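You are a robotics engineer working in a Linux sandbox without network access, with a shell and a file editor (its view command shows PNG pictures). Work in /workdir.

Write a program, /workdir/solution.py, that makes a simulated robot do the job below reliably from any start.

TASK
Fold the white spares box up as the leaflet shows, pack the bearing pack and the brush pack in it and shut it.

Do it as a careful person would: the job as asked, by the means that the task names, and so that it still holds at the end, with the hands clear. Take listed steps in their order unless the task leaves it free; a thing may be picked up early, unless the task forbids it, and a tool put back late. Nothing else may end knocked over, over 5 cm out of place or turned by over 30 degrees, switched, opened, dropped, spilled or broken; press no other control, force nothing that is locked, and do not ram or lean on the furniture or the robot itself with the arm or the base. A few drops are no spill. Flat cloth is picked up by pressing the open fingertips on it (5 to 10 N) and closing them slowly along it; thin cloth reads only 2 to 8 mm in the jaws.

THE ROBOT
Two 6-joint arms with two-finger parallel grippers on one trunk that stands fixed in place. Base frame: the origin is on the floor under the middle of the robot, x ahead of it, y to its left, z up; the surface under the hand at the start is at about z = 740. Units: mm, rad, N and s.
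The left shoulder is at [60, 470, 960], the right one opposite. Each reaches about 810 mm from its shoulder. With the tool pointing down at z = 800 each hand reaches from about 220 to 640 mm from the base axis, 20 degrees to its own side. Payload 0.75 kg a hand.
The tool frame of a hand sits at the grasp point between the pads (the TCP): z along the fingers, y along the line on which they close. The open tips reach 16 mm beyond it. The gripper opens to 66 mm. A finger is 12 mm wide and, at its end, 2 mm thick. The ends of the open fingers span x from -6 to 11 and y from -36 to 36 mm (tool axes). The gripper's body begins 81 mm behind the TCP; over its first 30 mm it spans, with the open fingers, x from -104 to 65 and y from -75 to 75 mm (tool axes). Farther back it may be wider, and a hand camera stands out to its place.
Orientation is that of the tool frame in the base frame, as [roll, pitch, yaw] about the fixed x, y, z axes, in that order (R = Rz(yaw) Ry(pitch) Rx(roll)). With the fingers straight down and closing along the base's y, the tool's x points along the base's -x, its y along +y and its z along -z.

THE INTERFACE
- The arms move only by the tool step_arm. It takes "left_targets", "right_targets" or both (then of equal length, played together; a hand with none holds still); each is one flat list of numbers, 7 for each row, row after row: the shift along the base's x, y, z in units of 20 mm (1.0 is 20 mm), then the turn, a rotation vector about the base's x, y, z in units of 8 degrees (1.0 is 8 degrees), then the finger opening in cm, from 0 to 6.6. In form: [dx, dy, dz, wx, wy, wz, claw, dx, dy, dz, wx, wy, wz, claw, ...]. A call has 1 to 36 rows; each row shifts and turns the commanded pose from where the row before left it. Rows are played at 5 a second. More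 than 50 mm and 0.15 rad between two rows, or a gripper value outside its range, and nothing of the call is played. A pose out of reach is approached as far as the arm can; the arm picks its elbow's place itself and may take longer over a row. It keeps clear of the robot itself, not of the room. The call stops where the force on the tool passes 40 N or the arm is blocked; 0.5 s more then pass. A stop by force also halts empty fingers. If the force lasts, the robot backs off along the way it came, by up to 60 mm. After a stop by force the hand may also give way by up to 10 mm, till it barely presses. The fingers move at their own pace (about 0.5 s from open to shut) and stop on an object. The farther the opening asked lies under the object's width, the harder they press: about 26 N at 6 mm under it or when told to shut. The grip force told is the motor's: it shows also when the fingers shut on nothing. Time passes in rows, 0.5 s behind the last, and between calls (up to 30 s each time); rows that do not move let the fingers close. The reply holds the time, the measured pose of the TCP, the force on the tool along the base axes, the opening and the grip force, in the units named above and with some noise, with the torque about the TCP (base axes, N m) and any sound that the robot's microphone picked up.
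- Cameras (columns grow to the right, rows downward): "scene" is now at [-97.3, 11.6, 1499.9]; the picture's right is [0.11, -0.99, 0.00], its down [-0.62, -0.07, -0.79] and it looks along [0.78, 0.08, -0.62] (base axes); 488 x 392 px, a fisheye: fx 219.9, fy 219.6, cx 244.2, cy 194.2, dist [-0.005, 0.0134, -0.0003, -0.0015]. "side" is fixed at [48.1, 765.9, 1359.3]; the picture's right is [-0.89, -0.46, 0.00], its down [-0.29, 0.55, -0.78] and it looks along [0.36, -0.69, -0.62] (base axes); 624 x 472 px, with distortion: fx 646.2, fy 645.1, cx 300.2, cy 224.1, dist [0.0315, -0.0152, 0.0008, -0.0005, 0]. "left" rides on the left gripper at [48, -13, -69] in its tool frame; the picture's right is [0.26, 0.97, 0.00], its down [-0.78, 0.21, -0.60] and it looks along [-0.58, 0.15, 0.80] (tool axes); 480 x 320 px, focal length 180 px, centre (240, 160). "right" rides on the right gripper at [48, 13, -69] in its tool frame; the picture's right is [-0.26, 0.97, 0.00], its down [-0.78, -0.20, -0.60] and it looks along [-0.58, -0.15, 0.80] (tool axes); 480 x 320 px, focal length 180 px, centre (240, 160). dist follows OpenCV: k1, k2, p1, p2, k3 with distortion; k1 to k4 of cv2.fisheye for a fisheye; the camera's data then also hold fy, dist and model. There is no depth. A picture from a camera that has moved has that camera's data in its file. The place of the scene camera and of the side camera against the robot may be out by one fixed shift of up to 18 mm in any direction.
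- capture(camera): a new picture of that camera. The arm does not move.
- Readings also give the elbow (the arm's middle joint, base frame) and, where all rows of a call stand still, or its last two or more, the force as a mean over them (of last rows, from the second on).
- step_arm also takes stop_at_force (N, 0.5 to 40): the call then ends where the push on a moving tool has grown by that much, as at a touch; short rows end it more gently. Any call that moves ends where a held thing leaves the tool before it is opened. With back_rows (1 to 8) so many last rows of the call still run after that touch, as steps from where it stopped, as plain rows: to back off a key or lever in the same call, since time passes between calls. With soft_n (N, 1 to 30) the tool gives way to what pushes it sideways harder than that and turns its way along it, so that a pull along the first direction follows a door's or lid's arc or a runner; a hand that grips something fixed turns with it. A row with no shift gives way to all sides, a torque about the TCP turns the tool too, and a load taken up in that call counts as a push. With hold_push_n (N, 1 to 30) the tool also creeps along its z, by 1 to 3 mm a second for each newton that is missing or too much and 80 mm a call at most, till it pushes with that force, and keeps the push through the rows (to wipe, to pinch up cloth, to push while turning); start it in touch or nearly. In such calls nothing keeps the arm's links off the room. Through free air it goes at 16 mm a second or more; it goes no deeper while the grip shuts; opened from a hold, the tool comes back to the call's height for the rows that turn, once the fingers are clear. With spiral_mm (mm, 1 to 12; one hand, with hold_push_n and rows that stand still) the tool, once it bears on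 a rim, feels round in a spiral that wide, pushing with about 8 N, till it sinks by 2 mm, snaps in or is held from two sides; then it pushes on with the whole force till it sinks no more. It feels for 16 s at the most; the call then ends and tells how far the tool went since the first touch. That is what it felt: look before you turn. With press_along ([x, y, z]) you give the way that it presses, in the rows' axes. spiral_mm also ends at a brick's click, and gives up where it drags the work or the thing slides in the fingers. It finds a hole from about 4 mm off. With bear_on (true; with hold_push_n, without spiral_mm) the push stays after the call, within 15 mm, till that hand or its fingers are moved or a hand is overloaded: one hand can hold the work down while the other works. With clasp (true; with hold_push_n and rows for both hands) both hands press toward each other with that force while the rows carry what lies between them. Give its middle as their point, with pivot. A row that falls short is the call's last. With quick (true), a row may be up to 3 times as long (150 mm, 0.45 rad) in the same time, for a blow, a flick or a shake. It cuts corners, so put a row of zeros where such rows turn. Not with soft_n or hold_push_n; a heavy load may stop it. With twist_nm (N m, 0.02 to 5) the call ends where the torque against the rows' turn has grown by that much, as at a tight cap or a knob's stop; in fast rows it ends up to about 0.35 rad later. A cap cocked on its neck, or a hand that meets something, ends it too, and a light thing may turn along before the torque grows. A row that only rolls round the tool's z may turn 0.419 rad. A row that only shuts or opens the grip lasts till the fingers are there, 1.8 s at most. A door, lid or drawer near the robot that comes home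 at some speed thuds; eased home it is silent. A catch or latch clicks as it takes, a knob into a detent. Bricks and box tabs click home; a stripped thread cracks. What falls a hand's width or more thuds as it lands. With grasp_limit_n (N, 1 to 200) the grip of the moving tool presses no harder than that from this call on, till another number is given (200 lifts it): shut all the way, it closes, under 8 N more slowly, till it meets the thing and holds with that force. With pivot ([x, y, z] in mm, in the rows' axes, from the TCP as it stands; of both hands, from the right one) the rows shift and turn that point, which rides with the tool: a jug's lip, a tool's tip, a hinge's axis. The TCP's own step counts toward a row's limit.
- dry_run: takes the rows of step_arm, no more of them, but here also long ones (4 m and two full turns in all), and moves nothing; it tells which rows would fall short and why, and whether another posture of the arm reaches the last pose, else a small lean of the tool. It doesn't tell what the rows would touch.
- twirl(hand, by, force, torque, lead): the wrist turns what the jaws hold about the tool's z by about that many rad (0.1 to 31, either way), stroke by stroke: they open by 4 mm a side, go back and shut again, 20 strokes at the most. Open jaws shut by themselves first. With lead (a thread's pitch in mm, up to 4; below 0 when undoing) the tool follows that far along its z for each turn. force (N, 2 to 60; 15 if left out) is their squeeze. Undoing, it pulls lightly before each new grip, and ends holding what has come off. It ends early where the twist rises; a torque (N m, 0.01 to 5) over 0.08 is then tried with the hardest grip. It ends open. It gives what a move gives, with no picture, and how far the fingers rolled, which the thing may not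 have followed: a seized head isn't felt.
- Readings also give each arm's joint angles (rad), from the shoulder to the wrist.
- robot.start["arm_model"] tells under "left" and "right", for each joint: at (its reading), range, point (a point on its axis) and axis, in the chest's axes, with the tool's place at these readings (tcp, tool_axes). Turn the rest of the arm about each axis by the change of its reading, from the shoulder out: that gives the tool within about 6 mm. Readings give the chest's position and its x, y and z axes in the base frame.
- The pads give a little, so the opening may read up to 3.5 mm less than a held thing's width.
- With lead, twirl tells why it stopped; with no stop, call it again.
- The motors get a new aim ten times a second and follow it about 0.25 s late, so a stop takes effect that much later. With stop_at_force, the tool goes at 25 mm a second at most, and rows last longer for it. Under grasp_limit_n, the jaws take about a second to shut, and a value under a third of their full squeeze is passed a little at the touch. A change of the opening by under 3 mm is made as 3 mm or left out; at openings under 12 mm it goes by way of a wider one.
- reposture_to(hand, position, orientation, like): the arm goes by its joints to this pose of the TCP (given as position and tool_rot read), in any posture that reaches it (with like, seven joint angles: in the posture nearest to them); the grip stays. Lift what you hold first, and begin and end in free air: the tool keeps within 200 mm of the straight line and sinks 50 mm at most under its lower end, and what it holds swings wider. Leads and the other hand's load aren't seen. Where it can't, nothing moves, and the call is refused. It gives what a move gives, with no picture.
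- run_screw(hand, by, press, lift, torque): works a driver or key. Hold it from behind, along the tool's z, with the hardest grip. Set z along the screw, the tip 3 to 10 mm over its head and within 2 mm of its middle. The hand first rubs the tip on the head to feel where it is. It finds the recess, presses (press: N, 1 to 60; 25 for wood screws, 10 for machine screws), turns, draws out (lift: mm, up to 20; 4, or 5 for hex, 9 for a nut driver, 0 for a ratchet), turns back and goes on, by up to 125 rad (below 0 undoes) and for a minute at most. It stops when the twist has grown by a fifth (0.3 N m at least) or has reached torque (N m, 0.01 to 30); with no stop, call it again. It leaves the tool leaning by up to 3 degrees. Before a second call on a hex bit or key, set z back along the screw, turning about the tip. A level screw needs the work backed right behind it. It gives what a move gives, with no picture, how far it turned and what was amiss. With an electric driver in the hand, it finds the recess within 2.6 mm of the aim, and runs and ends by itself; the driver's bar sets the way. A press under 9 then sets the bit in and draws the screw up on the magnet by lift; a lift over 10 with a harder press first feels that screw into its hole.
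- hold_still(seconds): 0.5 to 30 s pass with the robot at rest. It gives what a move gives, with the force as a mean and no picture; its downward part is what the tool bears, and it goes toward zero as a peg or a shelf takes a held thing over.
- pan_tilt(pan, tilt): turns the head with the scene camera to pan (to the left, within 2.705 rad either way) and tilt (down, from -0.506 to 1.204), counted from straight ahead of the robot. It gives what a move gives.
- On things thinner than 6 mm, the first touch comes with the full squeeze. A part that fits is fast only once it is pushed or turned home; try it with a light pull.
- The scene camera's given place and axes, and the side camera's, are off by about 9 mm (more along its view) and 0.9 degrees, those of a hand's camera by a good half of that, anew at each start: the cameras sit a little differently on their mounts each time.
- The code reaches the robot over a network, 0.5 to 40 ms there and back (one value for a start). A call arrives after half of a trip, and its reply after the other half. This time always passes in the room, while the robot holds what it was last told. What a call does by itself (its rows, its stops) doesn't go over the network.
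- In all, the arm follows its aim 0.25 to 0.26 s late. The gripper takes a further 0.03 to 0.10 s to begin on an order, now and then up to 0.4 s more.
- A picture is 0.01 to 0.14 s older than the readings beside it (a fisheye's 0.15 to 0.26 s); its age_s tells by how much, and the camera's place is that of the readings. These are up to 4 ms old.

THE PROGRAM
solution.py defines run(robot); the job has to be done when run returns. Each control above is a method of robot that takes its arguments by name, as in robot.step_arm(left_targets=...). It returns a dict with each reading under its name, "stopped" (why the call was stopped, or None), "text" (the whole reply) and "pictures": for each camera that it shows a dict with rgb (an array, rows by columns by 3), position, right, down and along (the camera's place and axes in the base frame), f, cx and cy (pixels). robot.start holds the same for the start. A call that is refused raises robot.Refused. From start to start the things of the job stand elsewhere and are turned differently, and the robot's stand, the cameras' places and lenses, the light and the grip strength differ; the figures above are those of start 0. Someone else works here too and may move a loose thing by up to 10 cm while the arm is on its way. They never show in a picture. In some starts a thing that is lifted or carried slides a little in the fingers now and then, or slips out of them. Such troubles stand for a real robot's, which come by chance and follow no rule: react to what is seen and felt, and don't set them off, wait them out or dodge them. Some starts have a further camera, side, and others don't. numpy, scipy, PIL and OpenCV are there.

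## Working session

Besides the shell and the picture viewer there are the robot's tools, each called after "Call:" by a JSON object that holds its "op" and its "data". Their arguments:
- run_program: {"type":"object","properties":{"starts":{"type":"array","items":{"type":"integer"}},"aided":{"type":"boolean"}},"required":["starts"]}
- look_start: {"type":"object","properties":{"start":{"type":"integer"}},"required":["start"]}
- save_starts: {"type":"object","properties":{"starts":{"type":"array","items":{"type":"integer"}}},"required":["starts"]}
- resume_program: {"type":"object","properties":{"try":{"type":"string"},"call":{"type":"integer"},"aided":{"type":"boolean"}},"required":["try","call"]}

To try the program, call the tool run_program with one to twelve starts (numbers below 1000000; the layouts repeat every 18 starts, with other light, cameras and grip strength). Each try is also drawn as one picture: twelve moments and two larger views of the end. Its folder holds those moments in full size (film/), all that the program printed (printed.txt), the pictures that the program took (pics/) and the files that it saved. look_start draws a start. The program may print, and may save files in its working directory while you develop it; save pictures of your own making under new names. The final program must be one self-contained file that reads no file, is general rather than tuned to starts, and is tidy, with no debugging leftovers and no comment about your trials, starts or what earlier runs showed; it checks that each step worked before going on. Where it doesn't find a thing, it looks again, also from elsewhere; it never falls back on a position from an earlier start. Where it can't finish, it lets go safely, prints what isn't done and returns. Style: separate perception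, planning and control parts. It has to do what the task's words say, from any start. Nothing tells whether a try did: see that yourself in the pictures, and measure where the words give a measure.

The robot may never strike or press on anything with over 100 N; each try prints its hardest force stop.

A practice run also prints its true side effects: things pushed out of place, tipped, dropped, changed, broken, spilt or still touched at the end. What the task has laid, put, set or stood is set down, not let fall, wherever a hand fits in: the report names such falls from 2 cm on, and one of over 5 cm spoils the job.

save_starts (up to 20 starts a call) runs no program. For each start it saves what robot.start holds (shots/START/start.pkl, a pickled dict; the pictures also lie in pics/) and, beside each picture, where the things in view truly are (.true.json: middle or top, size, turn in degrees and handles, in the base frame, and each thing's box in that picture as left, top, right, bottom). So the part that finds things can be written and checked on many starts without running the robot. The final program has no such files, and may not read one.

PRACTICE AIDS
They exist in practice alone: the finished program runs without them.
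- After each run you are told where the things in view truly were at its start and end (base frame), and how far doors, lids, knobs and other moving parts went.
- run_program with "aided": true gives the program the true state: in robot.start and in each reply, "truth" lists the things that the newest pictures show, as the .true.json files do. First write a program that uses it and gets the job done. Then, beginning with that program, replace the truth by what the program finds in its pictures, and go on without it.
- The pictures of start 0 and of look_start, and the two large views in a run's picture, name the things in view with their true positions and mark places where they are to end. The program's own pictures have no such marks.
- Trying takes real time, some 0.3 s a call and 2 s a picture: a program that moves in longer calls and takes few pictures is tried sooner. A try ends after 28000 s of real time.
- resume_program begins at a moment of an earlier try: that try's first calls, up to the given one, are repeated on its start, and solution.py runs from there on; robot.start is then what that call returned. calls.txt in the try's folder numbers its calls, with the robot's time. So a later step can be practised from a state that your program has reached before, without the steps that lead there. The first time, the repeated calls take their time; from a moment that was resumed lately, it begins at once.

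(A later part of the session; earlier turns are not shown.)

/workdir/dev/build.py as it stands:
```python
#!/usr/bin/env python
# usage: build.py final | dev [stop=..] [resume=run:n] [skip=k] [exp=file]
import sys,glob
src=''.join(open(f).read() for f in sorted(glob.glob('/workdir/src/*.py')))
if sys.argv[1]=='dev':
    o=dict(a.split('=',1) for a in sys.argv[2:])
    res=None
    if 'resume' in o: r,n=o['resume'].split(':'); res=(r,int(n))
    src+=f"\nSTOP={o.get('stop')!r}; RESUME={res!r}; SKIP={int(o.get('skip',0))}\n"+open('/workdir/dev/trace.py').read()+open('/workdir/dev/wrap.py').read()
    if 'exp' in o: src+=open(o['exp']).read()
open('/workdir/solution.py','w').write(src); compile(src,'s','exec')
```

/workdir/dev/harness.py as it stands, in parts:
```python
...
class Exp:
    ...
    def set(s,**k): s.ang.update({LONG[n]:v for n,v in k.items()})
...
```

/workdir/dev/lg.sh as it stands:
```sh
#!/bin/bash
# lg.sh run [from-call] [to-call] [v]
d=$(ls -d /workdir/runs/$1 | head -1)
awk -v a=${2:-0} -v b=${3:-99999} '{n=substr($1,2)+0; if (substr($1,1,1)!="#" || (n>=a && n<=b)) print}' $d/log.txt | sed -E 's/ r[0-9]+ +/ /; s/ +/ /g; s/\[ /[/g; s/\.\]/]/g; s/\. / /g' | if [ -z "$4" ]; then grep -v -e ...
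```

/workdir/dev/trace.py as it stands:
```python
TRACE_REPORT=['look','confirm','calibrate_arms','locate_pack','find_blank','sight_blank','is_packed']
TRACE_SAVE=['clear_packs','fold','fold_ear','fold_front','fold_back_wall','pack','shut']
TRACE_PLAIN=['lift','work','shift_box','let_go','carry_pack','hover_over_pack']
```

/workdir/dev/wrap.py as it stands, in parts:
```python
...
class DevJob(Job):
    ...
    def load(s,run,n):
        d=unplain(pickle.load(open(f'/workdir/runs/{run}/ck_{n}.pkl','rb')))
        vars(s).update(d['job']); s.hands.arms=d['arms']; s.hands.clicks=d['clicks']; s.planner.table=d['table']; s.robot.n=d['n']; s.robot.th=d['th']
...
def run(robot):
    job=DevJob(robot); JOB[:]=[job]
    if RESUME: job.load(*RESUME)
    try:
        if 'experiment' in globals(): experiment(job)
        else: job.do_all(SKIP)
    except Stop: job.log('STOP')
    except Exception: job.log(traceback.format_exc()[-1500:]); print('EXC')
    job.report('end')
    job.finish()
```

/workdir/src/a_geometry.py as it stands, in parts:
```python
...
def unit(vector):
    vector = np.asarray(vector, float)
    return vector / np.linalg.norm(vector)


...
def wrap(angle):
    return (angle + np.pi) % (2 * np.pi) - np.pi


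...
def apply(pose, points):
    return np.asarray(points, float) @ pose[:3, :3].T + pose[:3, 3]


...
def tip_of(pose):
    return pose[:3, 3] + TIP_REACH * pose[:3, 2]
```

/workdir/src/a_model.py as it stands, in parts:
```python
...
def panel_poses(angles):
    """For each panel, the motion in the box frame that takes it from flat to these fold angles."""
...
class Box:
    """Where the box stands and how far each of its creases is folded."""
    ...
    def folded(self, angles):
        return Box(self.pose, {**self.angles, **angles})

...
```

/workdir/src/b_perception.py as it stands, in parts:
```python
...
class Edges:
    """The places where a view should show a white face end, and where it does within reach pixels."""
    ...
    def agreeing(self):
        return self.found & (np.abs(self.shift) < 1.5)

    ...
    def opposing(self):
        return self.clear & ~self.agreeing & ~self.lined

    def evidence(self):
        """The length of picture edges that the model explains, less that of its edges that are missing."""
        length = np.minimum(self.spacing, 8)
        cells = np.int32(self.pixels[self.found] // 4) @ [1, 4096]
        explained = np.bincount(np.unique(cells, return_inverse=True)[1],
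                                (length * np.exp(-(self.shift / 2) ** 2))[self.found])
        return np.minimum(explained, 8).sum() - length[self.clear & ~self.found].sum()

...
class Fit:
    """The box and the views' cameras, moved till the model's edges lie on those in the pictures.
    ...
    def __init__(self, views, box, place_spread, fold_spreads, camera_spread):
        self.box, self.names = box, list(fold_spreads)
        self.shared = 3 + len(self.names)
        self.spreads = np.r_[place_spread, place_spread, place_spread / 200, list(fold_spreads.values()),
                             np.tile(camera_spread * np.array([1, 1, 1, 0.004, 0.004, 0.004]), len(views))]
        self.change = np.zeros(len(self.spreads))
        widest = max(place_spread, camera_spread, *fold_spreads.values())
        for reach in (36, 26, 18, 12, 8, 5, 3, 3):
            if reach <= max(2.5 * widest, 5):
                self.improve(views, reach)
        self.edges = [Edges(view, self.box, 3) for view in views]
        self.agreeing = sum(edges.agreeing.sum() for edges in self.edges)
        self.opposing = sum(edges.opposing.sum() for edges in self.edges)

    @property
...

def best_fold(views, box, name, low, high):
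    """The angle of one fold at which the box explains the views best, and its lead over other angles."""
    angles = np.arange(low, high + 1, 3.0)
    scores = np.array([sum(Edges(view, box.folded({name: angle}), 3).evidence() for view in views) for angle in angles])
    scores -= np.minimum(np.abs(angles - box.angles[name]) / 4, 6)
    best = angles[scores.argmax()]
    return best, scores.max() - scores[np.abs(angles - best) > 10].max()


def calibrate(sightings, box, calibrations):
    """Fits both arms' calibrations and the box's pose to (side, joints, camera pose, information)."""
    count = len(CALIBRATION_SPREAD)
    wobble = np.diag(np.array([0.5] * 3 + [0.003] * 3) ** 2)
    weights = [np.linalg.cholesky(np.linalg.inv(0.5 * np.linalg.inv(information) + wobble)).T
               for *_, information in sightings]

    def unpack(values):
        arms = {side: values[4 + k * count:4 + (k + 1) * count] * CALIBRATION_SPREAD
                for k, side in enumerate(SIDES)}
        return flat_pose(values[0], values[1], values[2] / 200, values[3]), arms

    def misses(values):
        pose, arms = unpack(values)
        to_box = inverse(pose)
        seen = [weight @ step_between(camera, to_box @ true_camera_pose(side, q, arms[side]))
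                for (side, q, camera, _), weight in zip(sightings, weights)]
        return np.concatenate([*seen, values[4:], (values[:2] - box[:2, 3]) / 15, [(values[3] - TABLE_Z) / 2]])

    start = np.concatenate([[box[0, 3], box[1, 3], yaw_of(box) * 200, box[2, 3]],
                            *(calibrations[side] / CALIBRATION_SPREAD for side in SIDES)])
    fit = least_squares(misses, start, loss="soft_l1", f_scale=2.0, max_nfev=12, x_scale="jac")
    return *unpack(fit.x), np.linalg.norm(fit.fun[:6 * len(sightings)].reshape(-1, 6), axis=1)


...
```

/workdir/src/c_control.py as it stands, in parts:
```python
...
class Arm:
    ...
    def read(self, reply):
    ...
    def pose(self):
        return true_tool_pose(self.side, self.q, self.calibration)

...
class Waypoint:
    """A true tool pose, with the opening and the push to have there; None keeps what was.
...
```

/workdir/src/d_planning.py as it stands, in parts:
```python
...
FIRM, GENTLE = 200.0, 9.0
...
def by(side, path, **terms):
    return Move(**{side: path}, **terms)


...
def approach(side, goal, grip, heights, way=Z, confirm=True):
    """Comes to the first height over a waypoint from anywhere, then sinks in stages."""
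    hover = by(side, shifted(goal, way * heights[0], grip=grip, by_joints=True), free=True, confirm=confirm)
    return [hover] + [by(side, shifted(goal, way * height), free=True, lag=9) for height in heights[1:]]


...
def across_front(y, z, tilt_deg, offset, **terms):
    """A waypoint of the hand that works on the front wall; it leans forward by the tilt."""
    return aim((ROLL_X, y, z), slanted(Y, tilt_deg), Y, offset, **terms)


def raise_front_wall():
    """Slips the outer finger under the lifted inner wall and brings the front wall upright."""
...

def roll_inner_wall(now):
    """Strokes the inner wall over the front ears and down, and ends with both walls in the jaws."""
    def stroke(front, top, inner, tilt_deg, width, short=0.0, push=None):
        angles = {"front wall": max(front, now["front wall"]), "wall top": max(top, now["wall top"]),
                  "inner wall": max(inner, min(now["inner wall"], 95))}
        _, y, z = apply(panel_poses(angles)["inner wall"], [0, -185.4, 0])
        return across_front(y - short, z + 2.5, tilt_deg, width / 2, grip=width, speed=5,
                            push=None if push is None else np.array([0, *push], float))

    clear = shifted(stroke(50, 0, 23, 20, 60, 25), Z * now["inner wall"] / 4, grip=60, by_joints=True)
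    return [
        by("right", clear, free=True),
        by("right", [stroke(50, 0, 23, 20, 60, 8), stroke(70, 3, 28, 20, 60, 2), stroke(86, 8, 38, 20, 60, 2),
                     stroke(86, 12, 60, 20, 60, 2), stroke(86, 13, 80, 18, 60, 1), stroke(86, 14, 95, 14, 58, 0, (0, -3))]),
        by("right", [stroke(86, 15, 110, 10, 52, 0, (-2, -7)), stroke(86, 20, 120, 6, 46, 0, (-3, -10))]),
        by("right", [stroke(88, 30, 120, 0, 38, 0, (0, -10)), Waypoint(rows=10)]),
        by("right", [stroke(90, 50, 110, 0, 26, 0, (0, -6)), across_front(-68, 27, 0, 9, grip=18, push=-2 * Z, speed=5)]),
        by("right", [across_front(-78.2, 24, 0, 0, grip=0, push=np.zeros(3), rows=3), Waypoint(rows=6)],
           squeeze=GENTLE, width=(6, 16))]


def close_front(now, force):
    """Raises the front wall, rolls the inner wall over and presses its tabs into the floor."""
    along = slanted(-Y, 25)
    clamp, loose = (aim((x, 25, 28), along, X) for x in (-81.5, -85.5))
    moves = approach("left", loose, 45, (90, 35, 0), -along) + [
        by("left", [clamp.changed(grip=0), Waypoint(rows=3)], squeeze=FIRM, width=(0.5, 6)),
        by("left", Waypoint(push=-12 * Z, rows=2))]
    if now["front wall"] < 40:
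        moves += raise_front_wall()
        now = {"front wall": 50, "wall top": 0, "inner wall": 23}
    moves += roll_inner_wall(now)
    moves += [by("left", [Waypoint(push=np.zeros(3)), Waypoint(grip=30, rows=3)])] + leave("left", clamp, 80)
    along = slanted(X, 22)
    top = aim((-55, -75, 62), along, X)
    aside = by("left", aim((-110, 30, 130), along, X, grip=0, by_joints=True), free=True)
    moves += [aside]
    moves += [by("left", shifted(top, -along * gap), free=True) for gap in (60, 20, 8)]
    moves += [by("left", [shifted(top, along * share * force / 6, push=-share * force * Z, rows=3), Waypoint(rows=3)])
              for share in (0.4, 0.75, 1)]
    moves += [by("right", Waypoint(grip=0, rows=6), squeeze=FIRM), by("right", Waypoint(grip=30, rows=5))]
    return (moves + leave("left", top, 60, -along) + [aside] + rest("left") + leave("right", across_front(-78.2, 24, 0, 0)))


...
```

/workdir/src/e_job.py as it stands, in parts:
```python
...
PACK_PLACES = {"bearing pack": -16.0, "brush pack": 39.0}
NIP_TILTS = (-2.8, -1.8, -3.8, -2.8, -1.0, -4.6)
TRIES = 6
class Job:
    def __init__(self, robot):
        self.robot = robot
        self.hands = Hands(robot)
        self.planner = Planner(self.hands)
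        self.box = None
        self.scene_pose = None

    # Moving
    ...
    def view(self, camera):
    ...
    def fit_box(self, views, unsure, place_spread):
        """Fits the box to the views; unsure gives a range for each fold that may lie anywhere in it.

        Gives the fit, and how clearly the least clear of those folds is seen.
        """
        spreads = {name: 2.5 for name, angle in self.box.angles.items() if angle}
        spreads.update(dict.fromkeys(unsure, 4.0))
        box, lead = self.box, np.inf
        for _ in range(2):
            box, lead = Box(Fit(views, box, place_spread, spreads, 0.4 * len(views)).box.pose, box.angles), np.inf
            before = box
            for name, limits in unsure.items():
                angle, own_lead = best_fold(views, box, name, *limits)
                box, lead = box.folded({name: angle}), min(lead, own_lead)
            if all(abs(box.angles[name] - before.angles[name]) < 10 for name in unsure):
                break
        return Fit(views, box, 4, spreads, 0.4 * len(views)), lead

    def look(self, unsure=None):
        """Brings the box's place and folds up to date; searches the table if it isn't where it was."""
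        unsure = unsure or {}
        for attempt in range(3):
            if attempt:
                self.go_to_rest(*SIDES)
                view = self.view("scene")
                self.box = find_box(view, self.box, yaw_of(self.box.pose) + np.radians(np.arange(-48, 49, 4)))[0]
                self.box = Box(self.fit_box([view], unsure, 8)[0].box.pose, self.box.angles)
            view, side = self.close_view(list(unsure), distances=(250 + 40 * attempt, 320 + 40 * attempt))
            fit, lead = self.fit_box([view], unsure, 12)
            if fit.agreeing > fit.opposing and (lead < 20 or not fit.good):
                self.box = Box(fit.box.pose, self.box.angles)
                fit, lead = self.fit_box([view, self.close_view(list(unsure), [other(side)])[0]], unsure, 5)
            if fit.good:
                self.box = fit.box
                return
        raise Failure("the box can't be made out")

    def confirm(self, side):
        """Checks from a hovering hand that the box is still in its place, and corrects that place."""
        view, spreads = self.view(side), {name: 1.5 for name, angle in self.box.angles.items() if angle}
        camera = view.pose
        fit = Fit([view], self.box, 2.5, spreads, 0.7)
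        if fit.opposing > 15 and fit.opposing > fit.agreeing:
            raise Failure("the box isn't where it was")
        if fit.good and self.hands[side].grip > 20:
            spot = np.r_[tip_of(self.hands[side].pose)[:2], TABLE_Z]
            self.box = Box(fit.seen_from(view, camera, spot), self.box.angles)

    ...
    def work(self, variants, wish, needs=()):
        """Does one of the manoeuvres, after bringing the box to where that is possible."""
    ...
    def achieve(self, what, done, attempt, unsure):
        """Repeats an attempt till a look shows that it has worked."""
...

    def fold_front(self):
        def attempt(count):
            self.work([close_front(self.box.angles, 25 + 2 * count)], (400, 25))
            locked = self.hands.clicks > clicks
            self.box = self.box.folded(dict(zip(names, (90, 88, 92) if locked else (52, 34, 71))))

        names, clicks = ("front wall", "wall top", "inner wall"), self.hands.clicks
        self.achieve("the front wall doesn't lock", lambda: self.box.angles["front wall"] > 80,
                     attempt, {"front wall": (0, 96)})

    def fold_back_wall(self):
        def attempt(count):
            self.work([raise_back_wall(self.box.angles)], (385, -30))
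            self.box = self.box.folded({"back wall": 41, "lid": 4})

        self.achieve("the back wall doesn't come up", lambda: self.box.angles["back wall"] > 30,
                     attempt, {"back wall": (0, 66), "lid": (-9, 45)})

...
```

View /workdir/tmp/m.png

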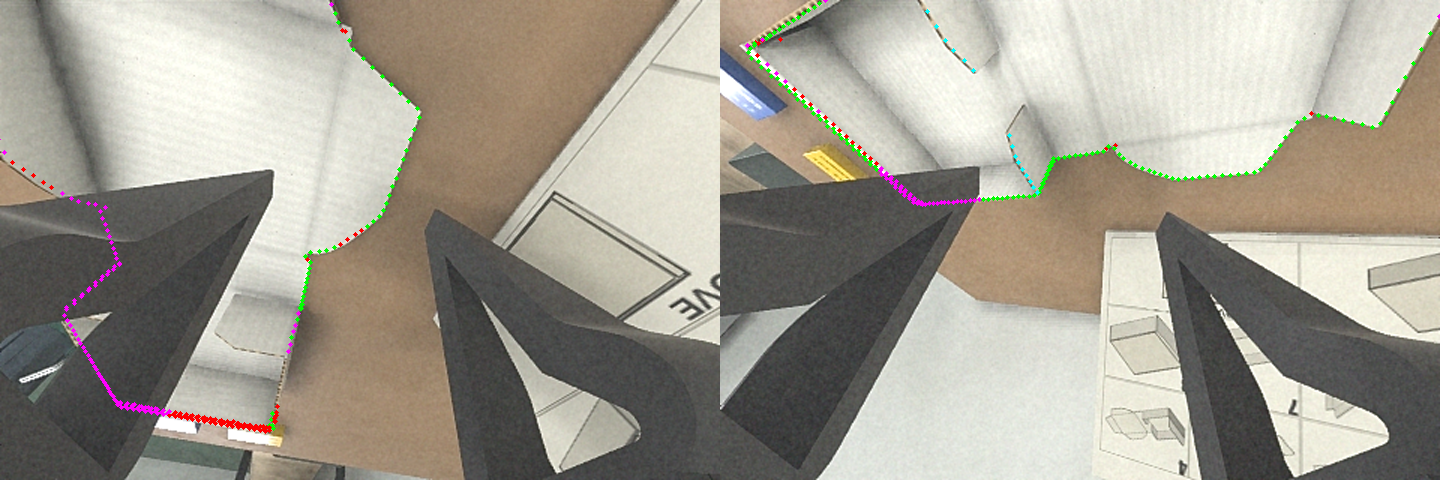

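```bash
cd /workdir && python - <<'E'
import re
def sub(f,a,b):
    s=open(f).read(); assert s.count(a)==1,(f,a,s.count(a)); open(f,'w').write(s.replace(a,b))
P='src/b_perception.py'
sub(P,'''    def evidence(self):
        """The length of picture edges that the model explains, less that of its edges that are missing."""
        length = np.minimum(self.spacing, 8)
        cells = np.int32(self.pixels[self.found] // 4) @ [1, 4096]
        explained = np.bincount(np.unique(cells, return_inverse=True)[1],
''','''    def cells(self, chosen):
        """For each chosen point, the number of the small square of the picture that it lies in."""
        return np.unique(np.int32(self.pixels[chosen] // 4) @ [1, 4096], return_inverse=True)[1]

    def evidence(self):
        """The length of picture edges that the model explains, less that of its edges that are missing."""
        length = np.minimum(self.spacing, 8)
        explained = np.bincount(self.cells(self.found),
''')
sub(P,'''        explained = np.bincount(self.cells(self.found),
                                (length * np.exp(-(self.shift / 2) ** 2))[self.found])''','''        explained = np.bincount(self.cells(self.found), (length * np.exp(-(self.shift / 2) ** 2))[self.found])''')
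sub(P,'''        self.agreeing = sum(edges.agreeing.sum() for edges in self.edges)
        self.opposing = sum(edges.opposing.sum() for edges in self.edges)
''','''        self.agreeing = sum(len(set(edges.cells(edges.agreeing))) for edges in self.edges)
        self.opposing = sum(len(set(edges.cells(edges.opposing))) for edges in self.edges)
''')
s=open(P).read()
a=s.index('def best_fold('); b=s.index('def calibrate(')
s=s[:a]+'''def best_folds(views, box, ranges):
    """The angles within these ranges at which the box explains the views best, and their lead over others."""
    grid = np.array(list(itertools.product(*(np.arange(low, high + 1, 2.0 + len(ranges))
                                             for low, high in ranges.values()))))
    scores = np.array([sum(Edges(view, box.folded(dict(zip(ranges, angles))), 3).evidence() for view in views)
                       for angles in grid])
    scores -= np.minimum(np.abs(grid - [box.angles[name] for name in ranges]).max(1) / 4, 6)
    best = grid[scores.argmax()]
    return dict(zip(ranges, best)), scores.max() - scores[np.abs(grid - best).max(1) > 10].max()


'''+s[b:]
open(P,'w').write(s)

J='src/e_job.py'
s=open(J).read()
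a=s.index('        spreads = {name: 2.5 for name'); b=s.index('    def look(self')
s=s[:a]+'''        spreads = {**dict.fromkeys(self.loose_folds(), 2.5), **dict.fromkeys(unsure, 4.0)}
        box, lead = self.box, np.inf
        for _ in range(2):
            box = before = Box(Fit(views, box, place_spread, spreads, 0.4 * len(views)).box.pose, box.angles)
            if unsure:
                angles, lead = best_folds(views, box, unsure)
                box = box.folded(angles)
            if all(abs(box.angles[name] - before.angles[name]) < 10 for name in unsure):
                break
        return Fit(views, box, 4, spreads, 0.4 * len(views)), lead

    def loose_folds(self):
        return [name for name, angle in self.box.angles.items() if angle and name not in self.locked]

'''+s[b:]
open(J,'w').write(s)
sub(J,'''        unsure = unsure or {}
''','''        unsure = {name: limits for name, limits in (unsure or {}).items() if name not in self.locked}
''')
sub(J,'''        view, spreads = self.view(side), {name: 1.5 for name, angle in self.box.angles.items() if angle}
''','''        view, spreads = self.view(side), dict.fromkeys(self.loose_folds(), 1.5)
''')
sub(J,'''        if fit.opposing > 15 and fit.opposing > fit.agreeing:''','''        if fit.opposing > max(15, 1.5 * fit.agreeing):''')
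sub(J,'''        self.box = None
''','''        self.box = None
        self.locked = {}
''')
s=open(J).read()
a=s.index('    def fold_front('); b=s.index('    def fold_back_wall(')
s=s[:a]+'''    def fold_front(self):
        def attempt(count):
            clicks = self.hands.clicks
            try:
                self.work([close_front(self.box.angles, 25 + count)], (400, 25))
            finally:
                if self.hands.clicks > clicks:
                    self.locked = LOCKED_FOLDS
                    self.box = self.box.folded(LOCKED_FOLDS)

        self.achieve("the front wall doesn't lock", lambda: self.locked, attempt,
                     {"front wall": (0, 92), "inner wall": (8, 112)})

'''+s[b:]
open(J,'w').write(s)
sub(J,'''NIP_TILTS =''','''LOCKED_FOLDS = {"front wall": 90, "wall top": 87, "inner wall": 92, "left side": 90, "right side": 89,
                "left front ear": 90, "right front ear": 90}
NIP_TILTS =''')

D='src/d_planning.py'
s=open(D).read()
a=s.index('def roll_inner_wall('); b=s.index('def close_front(')
s=s[:a]+'''def roll_inner_wall(now):
    """One finger strokes the inner wall over the ears and down while the other backs the front wall."""
    def stroke(front, top, inner, out, high, push=(0, 0)):
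        poses = panel_poses({"front wall": max(front, now["front wall"] - 5), "wall top": max(top, now["wall top"]),
                             "inner wall": max(inner, min(now["inner wall"] - 5, 95))})
        stroking = apply(poses["inner wall"], [0, -143.4 - out, -1.5])[1:]
        span = stroking - apply(poses["front wall"], [0, -81.6 - high, -1])[1:]
        tilt_deg, width = min(np.degrees(np.arctan2(span[1], span[0])), 60), np.linalg.norm(span)
        return across_front(*stroking, tilt_deg, width / 2, grip=width, speed=5, push=np.array([0, *push], float))

    first = stroke(0, 0, 0, 34, 48)
    return approach("right", first, first.grip, (60, 12), unit(Z / 2 - Y), confirm=False) + [
        by("right", [first, stroke(68, 3, 28, 38, 48), stroke(84, 8, 38, 42, 48), stroke(85, 12, 60, 44, 45)]),
        by("right", [stroke(85, 13, 80, 45, 42), stroke(86, 14, 95, 46, 38, (0, -3))]),
        by("right", [stroke(86, 15, 110, 46, 34, (-2, -7)), stroke(85, 20, 120, 46, 30, (-3, -10))]),
        by("right", [stroke(83, 32, 122, 46, 26, (0, -10)), Waypoint(rows=10)]),
        by("right", [across_front(-64, 27, 0, 13, grip=26, push=-6 * Z, speed=5),
                     across_front(-68, 27, 0, 9, grip=18, push=-2 * Z, speed=5)], lag=14),
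        by("right", [across_front(-78.2, 24, 0, 0, grip=0, push=np.zeros(3), rows=3), Waypoint(rows=6)],
           squeeze=GENTLE, width=(7.5, 18))]


'''+s[b:]
open(D,'w').write(s)
sub(D,'''    if now["front wall"] < 40:
        moves += raise_front_wall()
        now = {"front wall": 50, "wall top": 0, "inner wall": 23}
''','''    if now["front wall"] < 32:
        moves += raise_front_wall()
        now = {**now, "front wall": 43}
''')
# auto resume
W='dev/wrap.py'
sub(W,'''    if RESUME: job.load(*RESUME)
''','''    if RESUME:
        clock=lambda r,n:next(x[3]['clock'] for x in pickle.load(open(f'/workdir/runs/{r}/rec.pkl','rb')) if x[0]==n)
        job.load(*min(RESUME,key=lambda c:abs(clock(*c)-robot.start['clock'])))
''')
sub('dev/build.py',"r,n=o['resume'].split(':'); res=(r,int(n))","res=[(x.split(':')[0],int(x.split(':')[1])) for x in o['resume'].split(',')]")
E
cat dev/rehearse.py | head -70; python - <<'E'
import sys; sys.path.insert(0,'/workdir/dev')
from lib import *
for m in roll_inner_wall({'front wall':43,'wall top':0,'inner wall':21}):
    for p in m.paths['right']:
        if p.pose is not None:
            t=tip_of(p.pose); w=p.grip or 0; y=p.pose[:3,1]
            print((t+y*w/2)[1:],(t-y*w/2)[1:],round(w),round(np.degrees(np.arctan2(y[2],y[1]))))
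E
```

```text
import sys; sys.path.insert(0,'/workdir/dev')
from lib import *
import camlib
class FakeRobot:
    Refused=KeyError
    def __init__(s,start): s.start=start
    def __getattr__(s,n): raise RuntimeError('robot call '+n)
def surface(box):
    return box.rim_points()
class Dry(Job):
    verbose=False
    def __init__(s,i):
        st=camlib.load(i); super().__init__(FakeRobot(st)); th=camlib.truth(i)
        s.box=Box(camlib.boxT(th)); v=View(st['pictures']['scene']); b,_=find_box(v,s.box,[yaw_of(s.box.pose)])
        v.pose=nudged(v.pose,np.r_[s.box.pose[:3,3]-b.pose[:3,3],0,0,0]); Fit([v],s.box,1e-3,{},6); v.balance_on(s.box)
        s.planner.table=Table(v,s.box); s.packs={n:flat_pose(*th[n]['centre'][:2],np.radians(th[n]['yaw']),740) for n in PACK_SIZES}
        s.hands.move=s.move; s.hands.wait=s.wait; s.hands.close_in=lambda *a,**k:None; s.t=0; s.out=[]; s.tag=''; s.inbox=set(); s.warn={}
        for h in SIDES:
            a=s.hands[h]; a.q=a.goal=a.joints_for(RESTS[h].pose); a.settle_aim=lambda x:None; a.trim_push=lambda:None
    def wait(s,t): s.t+=t
    def move(s,free=True,options=None,**paths):
        n=0
        for h,p in paths.items():
            a=s.hands[h]; steps=Hands.steps(a,p); n=max(n,len(steps)); p=p if isinstance(p,list) else [p]
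            if p[0].by_joints:
                rim=surface(s.box); o=s.hands[other(h)]; oh=s.planner.hand(other(h),o.goal,o.grip)
                for q,g,_,_ in steps:
                    hd=s.planner.hand(h,q,g); c=outside_blocks(hd[1],apply(inverse(hd[0]),rim)).min(); z=hd[2][:,2].min()-740
                    for k,v,lim in (('box',c,12),('table',z,25),('room',s.planner.room_margin(hd),0),('hands',s.planner.gap_between(hd,oh),10)):
                        if v<lim: key=(s.tag,h[0],k); s.warn[key]=min(s.warn.get(key,99),round(v))
            a.goal,a.grip,a.push,a.drive=steps[-1]; a.q=a.goal; a.width=a.grip
        s.t+=0.2*n+0.55
        return True
    def perform(s,moves,frame=None):
        moves=[copy.copy(m) for m in moves]
        for m in moves: m.width=None
        super().perform(moves,frame)
    def view(s,c): s.t+=0.3; return None
    def confirm(s,side): pass
    def look(s,unsure=None): s.close_view(list(unsure or {}))
    def locate_pack(s,n): s.go_to_rest(*SIDES); return s.packs[n]
    def carry_pack(s,name,pose,goal,height):
        t=s.tag; s.tag='carry'; s.cur=pose; super().carry_pack(name,pose,goal,height); s.packs[name]=s.planner.pack_hold(name,pose,goal,height)[1]; s.out.append(name[:2]+str(s.planner.pack_hold(name,pose,goal,height)[0])+pstr(s.packs[name])); s.tag=t
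        if height>60: s.inbox.add(name)
    def is_packed(s,n): return n in s.inbox
    def shift_box(s,goal,*a):
        s.out.append(f'[{s.tag}>{goal[0,3]:.0f},{goal[1,3]:.0f},{np.degrees(yaw_of(goal)):.0f}]'); super().shift_box(goal,*a)
    def let_go(s): s.out.append('LETGO'); s.go_to_rest(*SIDES)
    def achieve(s,what,done,attempt,*a,**k):
        s.tag=next((SHORT[n] for n in sorted(SHORT,key=len,reverse=True) if n in what),what[4:12])+('^' if 'lift' in what else '')
        def att(c):
            if 'front wall' in what: s.hands.clicks+=1
            try: attempt(c)
            except Failure as e: s.out.append(f'!{s.tag}:{e}'); raise
        super().achieve(what,done,att,*a,**k)
G=Job.carry_pack.__globals__
if __name__=='__main__':
    for i in map(int,sys.argv[1:] or range(18)):
        d=Dry(i); G['find_pack']=lambda *a:d.cur; t=time.process_time(); T=d.planner.table
        print(i,pstr(d.box.pose),'near',T.near,'right',T.right,'far',T.far.min(),end=' ')
        d.do_all(1); print('sim %.0fs cpu %.0fs'%(d.t,time.process_time()-t),' '.join(d.out)); print('    ',' '.join(f'{a}/{h}/{k}={v}' for (a,h,k),v in d.warn.items()),flush=True)
[-206.3   92.1] [-230.4   50.4] 48 60
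[-175.4   49.8] [-175.4   49.8] 0 60
[-152.7   65.3] [-176.7   23.6] 48 60
[-101.4   96.9] [-127.3   52. ] 52 60
[-62.4  97. ] [-89.9  49.4] 55 60
[-46.2  82.9] [-88.   46.1] 56 41
[-40.6  67.5] [-87.7  43.1] 53 27
[-39.1  54. ] [-86.7  39.2] 50 17
[-43.2  41.8] [-86.4  35.2] 44 9
[-50.1  32.4] [-86.7  31.1] 37 2
[-58.   25.2] [-87.2  27. ] 29 -3
[-64.  27.] [-90.  27.] 26 0
[-68.  27.] [-86.  27.] 18 0
[-78.2  24. ] [-78.2  24. ] 0 0
```

```bash
cd /workdir && python dev/rehearse.py 0 1 3 2>&1 | cut -c1-400; python dev/build.py dev resume=045_start7:288,045_start12:300,045_start3:282,045_start0:310 skip=2
```

```text
0 (426.0,119.0,740.0,-10.1) near 244.0 right -500.0 far 612.0 Not done: folding the box, packing the bearing pack, packing the brush pack, shutting the box (the front wall doesn't lock: it didn't stay).
sim 848s cpu 4s be(0, 1)(320.0,-370.0,740.0,0.0) br(0, 1)(460.0,-370.0,740.0,0.0) [I^>400,-30,0] [RB>400,30,0] LETGO
     
1 (449.0,91.0,740.0,4.5) near 336.0 right -504.0 far 704.0 Not done: folding the box, packing the bearing pack, packing the brush pack, shutting the box (the front wall doesn't lock: it didn't stay).
sim 909s cpu 5s be(0, 1)(406.0,-370.0,740.0,0.0) br(24, 1)(546.0,-370.0,740.0,-22.9) [L^>475,115,4] [R^>415,85,4] [I^>400,-30,0] [RB>400,30,0] [F>445,-5,-10] LETGO
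     
3 (428.0,100.0,740.0,-7.8) near 288.0 right -548.0 far 644.0 Not done: folding the box, packing the bearing pack, packing the brush pack, shutting the box (the front wall doesn't lock: it didn't stay).
sim 880s cpu 5s be(0, 1)(358.0,-370.0,740.0,0.0) br(8, 1)(498.0,-370.0,740.0,0.0) [R^>385,85,-8] [R>430,115,-8] [I^>400,-30,0] [RB>400,30,0] LETGO
     
```

Call:
{"op": "resume_program", "data": {"try": "runs/045_start7", "call": 288, "aided": true}}

```text
start 7: the program ran to its end; ended at 1281 s after 352 calls; force stops 0; side effects: none; picture: runs/046_start7/film.png
truly, at the start (base frame, mm): white spares box middle [476.0, 82.0, 741.0], turned 12.0 degrees; bearing pack middle [326.0, -228.0, 748.0], turned 3.0 degrees; white spares box inside top [475.0, 83.0, 743.0], turned 12.0 degrees; brush pack middle [459.0, -205.0, 748.0], turned 6.0 degrees; white spares box left front ear middle [392.0, -46.0, 741.0], turned to -0.0 degrees (shut 90.0, open 0.0); white spares box left back ear middle [346.0, 164.0, 741.0], turned to 0.0 degrees (shut 90.0, open 0.0); white spares box inner wall middle [512.0, -85.0, 741.0], turned to -0.0 degrees (shut 90.0, open 0.0); white spares box left side middle [369.0, 59.0, 741.0], turned to -0.0 degrees (shut 90.0, open 0.0); white spares box wall top middle [506.0, -55.0, 741.0], turned to -0.0 degrees (shut 90.0, open 0.0); white spares box front wall middle [499.0, -25.0, 741.0], turned to -0.0 degrees (shut 90.0, open 0.0); white spares box left lid wing middle [334.0, 273.0, 741.0], turned to 0.0 degrees (shut 90.0, open 0.0); white spares box back wall middle [453.0, 189.0, 741.0], turned to -0.0 degrees (shut 90.0, open 0.0); white spares box lid middle [430.0, 290.0, 741.0], turned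 to 0.0 degrees (shut 90.0, open 0.0); white spares box right front ear middle [605.0, 0.0, 741.0], turned to -0.0 degrees (shut 90.0, open 0.0); white spares box right back ear middle [559.0, 210.0, 741.0], turned to 0.0 degrees (shut 90.0, open 0.0); white spares box right side middle [582.0, 105.0, 741.0], turned to -0.0 degrees (shut 90.0, open 0.0)
truly, at the end (base frame, mm): white spares box middle [384.0, -38.0, 741.0], turned -1.0 degrees; bearing pack middle [386.0, -62.0, 751.0], turned 2.0 degrees; white spares box inside top [385.0, -36.0, 743.0], turned -1.0 degrees; brush pack middle [389.0, -3.0, 751.0], turned 0.0 degrees; white spares box wall top middle [383.0, -117.0, 797.0], turned to 87.9 degrees (shut 90.0, open 0.0); white spares box left front ear middle [331.0, -116.0, 769.0], turned to 89.6 degrees (shut 90.0, open 0.0); white spares box front wall middle [383.0, -120.0, 769.0], turned to 89.5 degrees (shut 90.0, open 0.0); white spares box inner wall middle [383.0, -113.0, 770.0], turned to 91.3 degrees (shut 90.0, open 0.0); white spares box lid flap middle [383.0, -108.0, 770.0], turned to 86.3 degrees (shut 90.0, open 0.0); white spares box right front ear middle [435.0, -118.0, 769.0], turned to 89.6 degrees (shut 90.0, open 0.0); white spares box left back ear middle [334.0, 41.0, 769.0], turned to 89.5 degrees (shut 90.0, open 0.0); white spares box back wall middle [386.0, 44.0, 769.0], turned to 87.8 degrees (shut 90.0, open 0.0); white spares box left side middle [303.0, -37.0, 769.0], turned to 90.8 degrees (shut 90.0, open 0.0); white spares box left lid wing middle [310.0, -32.0, 773.0], turned to 96.6 degrees (shut 90.0, open 0.0); white spares box lid middle [385.0, -31.0, 795.0], turned to 93.6 degrees (shut 90.0, open 0.0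); white spares box right back ear middle [438.0, 39.0, 769.0], turned to 89.5 degrees (shut 90.0, open 0.0)
truly, parts that move: white spares box left front ear turns from 90 (shut) to 0 (open) degrees: -0 at the start, -18.9 to 149.4 on the way, 89.6 at the end; white spares box left back ear turns from 90 (shut) to 0 (open) degrees: 0 at the start, -18.9 to 150.5 on the way, 89.5 at the end; white spares box inner wall turns from 90 (shut) to 0 (open) degrees: -0 at the start, -0 to 127.9 on the way, 91.3 at the end; white spares box left side turns from 90 (shut) to 0 (open) degrees: -0 at the start, -0 to 143.1 on the way, 90.8 at the end; white spares box wall top turns from 90 (shut) to 0 (open) degrees: -0 at the start, -0.1 to 89.7 on the way, 87.9 at the end; white spares box front wall turns from 90 (shut) to 0 (open) degrees: -0 at the start, -0.2 to 90.5 on the way, 89.5 at the end; white spares box left lid wing turns from 90 (shut) to 0 (open) degrees: 0 at the start, 0 to 162.1 on the way, 96.6 at the end; white spares box back wall turns from 90 (shut) to 0 (open) degrees: -0 at the start, -1.5 to 90.5 on the way, 87.8 at the end
```

```bash
cd /workdir; dev/lg.sh 046* 288 330 v | grep -v " fit " | cut -c1-170;  dev/lg.sh 046* 330 | grep -v " fit " | cut -c1-200
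```

```text
#289 t527 CHECKPOINT fold left side 86 7 call 289
#289 t527 -- lift left side
#290 t528 CHECKPOINT fold right side 86 7 call 290
#290 t528 -- lift right side
#290 t528 -- lift inner wall
#291 t529 CHECKPOINT fold_ear left front ear 89 call 291
#292 t530 CHECKPOINT fold_ear right front ear 89 call 292
#293 t531 CHECKPOINT fold_ear left back ear 92 call 293
#294 t532 CHECKPOINT fold_ear right back ear 92 call 294
#295 t533 CHECKPOINT fold_front call 295
#295 t533 -- work 
#296 t538 free l tip[-85.2 62.5 108.5] lag[0.3 -0.5 -1.1] F[4 -4 -1] w46.8 | 
#297 t538 >> confirm left cpu0.1 (398.0,32.1,739.0,0.8) err [-0.4 2.7 -1 0.5] I=21/20 L=86/85 LF=89/88 LB=89/89 R=84/85 RF=90/88 RB=90/92
#298 t539 free l tip[-85.1 41.5 59.1] lag[0.4 1.8 -0.6] F[-2 4 3] w46.8 | 
#299 t540 free l tip[-85.2 24.1 27.1] lag[0.3 -0.9 -0.9] F[-3 5 3] w46.8 | 
#300 t541 TOUCH l tip[-82.8 23.9 28 ] lag[-1.3 -1.1 -0 ] F[-4 3 2] w1.7 | LF=88 LB=89 I=20 L=90 T=1 RF=88 RB=91 R=85 
#301 t542 TOUCH l tip[-82.5 24.1 27.4] lag[-1 -0.9 -0.6] F[-3 5 16] w1.7 | LF=88 LB=89 I=20 L=90 T=1 RF=88 RB=91 R=85 
#302 t545 free r tip[40 -191.8 113.6] lag[-2 -2.1 -2.2] F[-5 -2 2] w65.8 | 
#303 t545 >> confirm right cpu0.1 (399.6,32.5,739.0,0.3) err [3.2 2.5 -1 -0.2] I=21/20 L=86/91 LF=89/88 LB=89/89 R=84/85 RF=90/88 RB=90/91
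#304 t546 free r tip[42 -189.4 54.4] lag[0 0.3 -0.4] F[2 1 2] w65.8 | 
#305 t547 free r tip[42.4 -188.9 34.8] lag[0.4 0.8 -0 ] F[-4 -2 2] w65.8 | 
#306 t548 free r tip[42.9 -177.1 30.8] lag[0.9 -0.5 -0 ] F[-4 -2 2] w65.8 | 
#307 t552 TOUCH r tip[45.3 -59.9 65.5] lag[3.3 -3.6 1 ] F[-6 -7 2] w66.1 | LF=89 LB=89 I=21 L=90 T=1 F=78 RF=88 RB=91 R=85 
#309 t560 TOUCH r tip[41.1 -100.9 65.1] lag[-0.9 1.4 0.6] F[6 4 -2] w65.8 | LF=88 LB=89 I=21 L=90 T=1 F=43 RF=88 RB=91 R=85 
#310 t562 free r tip[41.1 -145.5 136.1] lag[-0.9 1.8 1.6] F[5 3 -2] w65.8 | 
#311 t565 free r tip[40.9 -217.7 70.4] lag[-1.1 0.5 -1 ] F[2 1 2] w46.8 | 
#312 t566 free r tip[42.4 -175.4 50.9] lag[0.4 -0.1 1.1] F[-3 -2 2] w46.8 | 
#313 t572 TOUCH r tip[43.6 -67.7 67 ] lag[1.6 -0.6 2.6] F[-3 -3 1] w56.0 | LF=90 LB=89 I=41 L=91 T=12 F=90 RF=91 RB=91 R=85 
#314 t574 TOUCH r tip[44.4 -63.8 46.1] lag[2.4 -0.9 -0.4] F[-5 -6 4] w50.1 | LF=90 LB=89 I=93 L=91 T=13 F=90 RF=91 RB=91 R=85 
#315 t575 TOUCH r tip[42.8 -70 28.4] lag[0.8 -1.7 -3.4] F[-3 -3 9] w37.0 | LF=90 LB=89 I=127 L=90 T=19 F=90 RF=90 RB=91 R=86 
#316 t578 TOUCH r tip[37.4 -73.1 16.1] lag[-4.6 -0.5 -10 ] F[-4 -4 5] w30.0 | LF=90 LB=89 I=125 L=90 T=35 F=90 RF=90 RB=91 R=87 
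#317 t580 !! stopped in row 3 (right hand): the held thing left the tool; the commanded pose is now the measured one
#317 t580 TOUCH r tip[34.2 -75.3 17.4] lag[0 0 0] F[-6 -6 -2] w16.8 | LF=90 LB=89 I=124 L=92 T=45 F=90 B=1 RF=90 RB=91 R=87 STOPPED
#317 t580 FAIL in work : a move was stopped
#317 t580 -- let_go 
#318 t582 TOUCH r tip[33.4 -73.9 17.6] lag[-0.8 1.4 0.2] F[-3 -3 0] w32.5 | LF=90 LB=89 I=120 L=90 T=34 F=90 RF=90 RB=91 R=87 
#319 t583 free r tip[33.8 -75.1 112.6] lag[-0.2 -1.5 -5 ] F[-2 -2 -3] w32.5 | 
#320 t586 free r tip[-101.1 -432.2 245.2] lag[0.9 -0.2 0.2] F[3 2 2] w32.5 | 
#321 t587 TOUCH l tip[-81.9 20.2 29.6] lag[1.4 -3.7 1.6] F[0 -0 -3] w17.6 | LF=88 LB=89 I=72 L=86 T=20 F=51 LW=1 RF=89 RB=91 R=85 
#322 t589 free l tip[-80 37.5 137.9] lag[1.8 -4.8 10.8] F[-1 -0 -3] w17.6 | 
#323 t592 free l tip[-94.4 365.2 249.6] lag[3.1 -2.9 4.6] F[5 -3 1] w17.6 | 
#324 t595 free r tip[-69.7 -106.7 210.7] lag[-2.1 -3.9 -5.5] F[-3 -4 -0] w66.1 | 
#325 t595 >> look cpu11.9 (399.9,30.3,739.0,0.9) err [1.2 0.7 -1 -0.1] F=53/51 T=0/20 I=92/72 L=86/86 LF=90/88 LB=90/89 R=85/85 RF=90/89 RB=90/91
#325 t595 -- work 
#326 t609 free r tip[-106.7 -426.4 246.8] lag[0.1 2.2 1.8] F[4 2 1] w66.1 | 
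#327 t613 free l tip[-85.2 62 111.7] lag[0.3 -1 2.2] F[-3 4 0] w44.8 | 
#328 t613 >> confirm left cpu0.1 (399.4,32.0,739.0,1.2) err [0.6 2.4 -1 0.4] F=53/51 T=0/20 I=92/72 L=86/86 LF=90/88 LB=90/89 R=85/85 RF=90/89 RB=90/91
#329 t614 free l tip[-83.4 39.1 61.9] lag[2.1 -0.7 2.2] F[-3 4 1] w44.8 | 
#330 t614 free l tip[-85.7 23.4 27.9] lag[-0.2 -1.6 -0.1] F[-3 4 2] w44.8 | 
#339 t632 !! stopped in row 3 (right hand): the held thing left the tool; the commanded pose is now the measured one
#339 t632 FAIL in work : a move was stopped
#339 t632 -- let_go 
#347 t647 >> look cpu6.5 (399.5,30.1,739.0,0.9) err [0.1 0.9 -1 0.1] F=53/52 T=0/21 I=95/76 L=86/86 LF=90/88 LB=90/89 R=85/85 RF=90/89 RB=89/91
#350 t660 >> confirm left cpu0.1 (398.5,32.7,739.0,1.1) err [-0.9 3.5 -1 0.2] F=53/52 T=0/21 I=95/76 L=86/86 LF=90/88 LB=90/89 R=85/85 RF=90/89 RB=89/91
#361 t680 !! stopped in row 3 (right hand): the held thing left the tool; the commanded pose is now the measured one
#361 t680 FAIL in work : a move was stopped
#361 t680 -- let_go 
#369 t694 >> look cpu6.5 (399.4,28.5,739.0,0.7) err [1.2 0.6 -1 0.1] F=53/52 T=0/22 I=96/76 L=86/86 LF=90/88 LB=90/89 R=84/85 RF=90/89 RB=90/91
#372 t707 >> confirm left cpu0.1 (399.6,30.3,739.0,1.3) err [1.2 2.5 -1 0.7] F=53/52 T=0/22 I=96/76 L=86/86 LF=90/88 LB=90/89 R=84/85 RF=90/89 RB=90/91
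#394 t744 !! heard: click, click
#401 t755 >> look cpu0.2 (406.6,25.7,739.0,1.5) err [2 -1.7 -1 0.4] F=90/90 T=87/88 I=92/91 L=90/91 LF=90/90 LB=90/89 R=89/89 RF=90/90 RB=89/91
#402 t757 CHECKPOINT fold lid flap 69 7 call 402
#402 t757 -- lift lid flap
#405 t766 >> confirm left cpu0.1 (405.3,30.9,739.0,0.9) err [0.7 3.5 -1 -0.2] F=90/90 T=87/88 I=92/91 L=90/91 LF=90/90 LB=90/89 R=89/89 RF=90/90 RB=89/91
#417 t789 >> look cpu0.4 (405.2,25.8,739.0,1.1) err [1.4 3.2 -1 0.2] F=90/90 T=87/88 I=92/91 K=23/24 L=90/91 LF=90/90 LB=90/89 R=89/89 RF=90/90 RB=89/91
#418 t790 CHECKPOINT clear_packs call 418
#421 t793 -- shift_box 
#423 t798 >> confirm right cpu0.1 (407.5,22.0,739.0,1.1) err [3.7 -0.6 -1 0.2] F=90/90 T=87/88 I=92/91 K=23/24 L=90/91 LF=90/90 LB=90/89 R=89/89 RF=90/90 RB=89/91
#430 t810 >> look cpu0.2 (395.4,-134.1,739.0,0.5) err [2.6 -2.3 -1 0.5] F=90/90 T=87/88 I=92/91 K=24/24 L=90/91 LF=90/90 LB=89/89 R=89/89 RF=90/90 RB=87/91
#432 t816 >> confirm right cpu0.1 (395.4,-134.1,739.0,0.5) err [2.6 -2.3 -1 0.5] F=90/90 T=87/88 I=92/91 K=24/24 L=90/91 LF=90/90 LB=89/89 R=89/89 RF=90/90 RB=87/91
#438 t823 >> confirm left cpu0.1 (395.6,-129.9,739.0,0.2) err [2.8 1.1 -1 0.2] F=90/90 T=87/88 I=92/91 K=24/24 L=90/91 LF=90/90 LB=89/89 R=89/89 RF=90/90 RB=87/91
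#450 t855 >> look cpu0.7 (394.4,-126.9,739.0,0.1) err [1.3 3.6 -1 0.2] F=90/90 T=87/88 I=92/91 K=71/72 L=90/91 LF=90/90 LB=85/89 R=89/89 RF=90/90 RB=86/91
#451 t856 CHECKPOINT fold left lid wing 93 4 call 451
#451 t856 -- lift left lid wing
#453 t860 >> confirm left cpu0.1 (392.4,-128.8,739.0,-0.1) err [-0.8 1.8 -1 0.1] F=90/90 T=87/88 I=92/91 K=71/72 L=90/91 LF=90/90 LB=85/89 R=89/89 RF=90/90 RB=86/91
#465 t881 >> look cpu0.4 (404.3,-129.3,739.0,0.7) err [-0.3 2.5 -1 0.2] F=90/90 T=87/88 I=92/91 K=71/72 L=90/91 LW=23/22 LF=90/90 LB=85/89 R=89/89 RF=90/90 RB=86/91
#468 t888 >> confirm right cpu0.1 (404.3,-129.3,739.0,0.7) err [-0.3 2.5 -1 0.2] F=90/90 T=87/88 I=92/91 K=71/72 L=90/91 LW=23/22 LF=90/90 LB=85/89 R=89/89 RF=90/90 RB=86/91
#474 t895 >> confirm left cpu0.1 (404.8,-129.0,739.0,0.4) err [-0.6 2 -1 -0.1] F=90/90 T=87/88 I=92/91 K=71/72 L=90/91 LW=23/22 LF=90/90 LB=85/89 R=89/89 RF=90/90 RB=86/91
#487 t928 >> look cpu0.6 (407.1,-130.5,739.0,0.7) err [1.7 0.4 -1 0.2] F=90/90 T=87/88 I=92/91 K=70/72 L=90/91 LW=97/97 LF=90/90 LB=84/89 R=89/89 RF=90/90 RB=89/91
#488 t930 CHECKPOINT fold right lid wing 93 4 call 488
#488 t930 -- lift right lid wing
#490 t934 >> confirm left cpu0.1 (407.1,-130.5,739.0,0.7) err [1.7 0.4 -1 0.2] F=90/90 T=87/88 I=92/91 K=70/72 L=90/91 LW=97/97 LF=90/90 LB=84/89 R=89/89 RF=90/90 RB=89/91
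#502 t954 >> look cpu0.4 (404.0,-127.9,739.0,1.5) err [1.6 1.7 -1 0.5] F=90/90 T=87/88 I=92/91 K=71/72 L=90/91 LW=97/97 LF=90/90 LB=85/89 R=89/89 RW=25/23 RF=90/90 RB=89/91
#505 t961 >> confirm right cpu0.1 (404.0,-127.9,739.0,1.5) err [1.6 1.7 -1 0.5] F=90/90 T=87/88 I=92/91 K=71/72 L=90/91 LW=97/97 LF=90/90 LB=85/89 R=89/89 RW=25/23 RF=90/90 RB=89/91
#511 t968 >> confirm left cpu0.1 (403.4,-126.8,739.0,1.4) err [1 2.8 -1 0.3] F=90/90 T=87/88 I=92/91 K=71/72 L=90/91 LW=97/97 LF=90/90 LB=85/89 R=89/89 RW=25/23 RF=90/90 RB=89/91
#524 t1006 >> look cpu0.6 (403.9,-125.9,739.0,1.4) err [1.2 3.2 -1 0 ] F=90/90 T=87/88 I=92/91 K=72/72 L=90/91 LW=97/97 LF=90/90 LB=86/89 R=89/89 RW=97/98 RF=90/90 RB=88/91
#525 t1007 CHECKPOINT fold_back_wall call 525
#526 t1008 CHECKPOINT clear_packs call 526
#530 t1017 -- shift_box 
#532 t1022 >> confirm right cpu0.1 (406.7,-130.3,739.0,1.4) err [4.1 -1.1 -1 0.2] F=90/90 T=87/88 I=92/91 K=72/72 L=90/91 LW=97/97 LF=90/90 LB=86/89 R=89/89 RW=97/98 RF=90/90 RB=88/91
#541 t1044 >> look cpu0.2 (385.8,-34.1,739.0,-0.0) err [1.6 0.5 -1 0.1] F=90/90 T=87/88 I=92/91 K=70/72 L=90/91 LW=97/97 LF=90/90 LB=84/89 R=89/89 RW=97/98 RF=90/90 RB=85/91
#545 t1059 >> confirm right cpu0.1 (385.8,-34.1,739.0,-0.0) err [1.6 0.5 -1 0.1] F=90/90 T=87/88 I=92/91 K=70/72 L=90/91 LW=97/97 LF=90/90 LB=84/89 R=89/89 RW=97/98 RF=90/90 RB=85/91
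#551 t1065 >> confirm left cpu0.1 (388.6,-39.4,739.0,0.0) err [4.4 -4.8 -1 0.2] F=90/90 T=87/88 I=92/91 K=70/72 L=90/91 LW=97/97 LF=90/90 LB=84/89 R=89/89 RW=97/98 RF=90/90 RB=85/91
#573 t1129 >> look cpu7.9 (386.2,-33.2,739.0,-0.3) err [1.8 1.4 -1 0 ] F=90/90 T=87/88 I=92/91 B=39/41 D=8/6 K=68/70 L=90/91 LW=96/97 LF=90/90 LB=85/89 R=89/89 RW=97/98 RF=90/90 RB=86/91
#574 t1136 CHECKPOINT pack bearing pack call 574
#576 t1142 >> is_packed bearing pack cpu0.1 (386.2,-33.2,739.0,-0.3) err [1.8 1.5 -1 0 ] F=90/90 T=87/88 I=92/91 B=39/41 D=8/6 K=68/70 L=90/91 LW=96/97 LF=90/90 LB=85/89 R=89/89 RW=97/98 RF=90/90 RB=8
#579 t1152 -- carry_pack bearing pack 75.0
#592 t1173 >> look cpu0.2 (387.5,-35.3,739.0,-0.2) err [3.2 -0.7 -1 0.2] F=90/90 T=87/88 I=92/91 B=38/41 D=8/6 K=68/70 L=90/91 LW=96/97 LF=90/90 LB=85/89 R=89/89 RW=97/98 RF=90/90 RB=87/91
#594 t1174 >> is_packed bearing pack cpu0.1 (387.5,-35.3,739.0,-0.2) err [3.2 -0.7 -1 0.2] F=90/90 T=87/88 I=92/91 B=38/41 D=8/6 K=68/70 L=90/91 LW=96/97 LF=90/90 LB=85/89 R=89/89 RW=97/98 RF=90/90 RB
#595 t1175 CHECKPOINT pack brush pack call 595
#597 t1176 >> is_packed brush pack cpu0.1 (387.5,-35.3,739.0,-0.2) err [3.2 -0.7 -1 0.2] F=90/90 T=87/88 I=92/91 B=38/41 D=8/6 K=68/70 L=90/91 LW=96/97 LF=90/90 LB=85/89 R=89/89 RW=97/98 RF=90/90 RB=8
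#600 t1186 -- carry_pack brush pack 75.0
#613 t1208 >> look cpu0.2 (387.4,-34.6,739.0,-0.4) err [3.1 -0.7 -1 0.4] F=90/90 T=87/88 I=92/91 B=36/40 D=8/6 K=68/70 L=90/91 LW=96/97 LF=90/90 LB=85/87 R=89/89 RW=97/98 RF=90/90 RB=87/91
#615 t1209 >> is_packed brush pack cpu0.1 (387.4,-34.6,739.0,-0.4) err [3.1 -0.7 -1 0.4] F=90/90 T=87/88 I=92/91 B=36/40 D=8/6 K=68/70 L=90/91 LW=96/97 LF=90/90 LB=85/87 R=89/89 RW=97/98 RF=90/90 RB=8
#616 t1210 CHECKPOINT shut call 616
#638 t1270 >> look cpu0.5 (384.3,-38.0,739.0,-1.0) err [-0.1 0.4 -1 0 ] F=90/90 T=87/88 I=92/91 B=81/88 D=96/94 K=90/86 L=90/91 LW=96/97 LF=90/90 LB=86/90 R=89/90 RW=97/98 RF=90/90 RB=91/90
#640 t1281 >> end (384.3,-38.0,739.0,-1.0) err [-0 0.4 -1 -0 ] F=90/90 T=87/88 I=92/91 B=81/88 D=96/94 K=90/86 L=90/91 LW=96/97 LF=90/90 LB=86/90 R=89/90 RW=97/98 RF=90/90 RB=91/90
```

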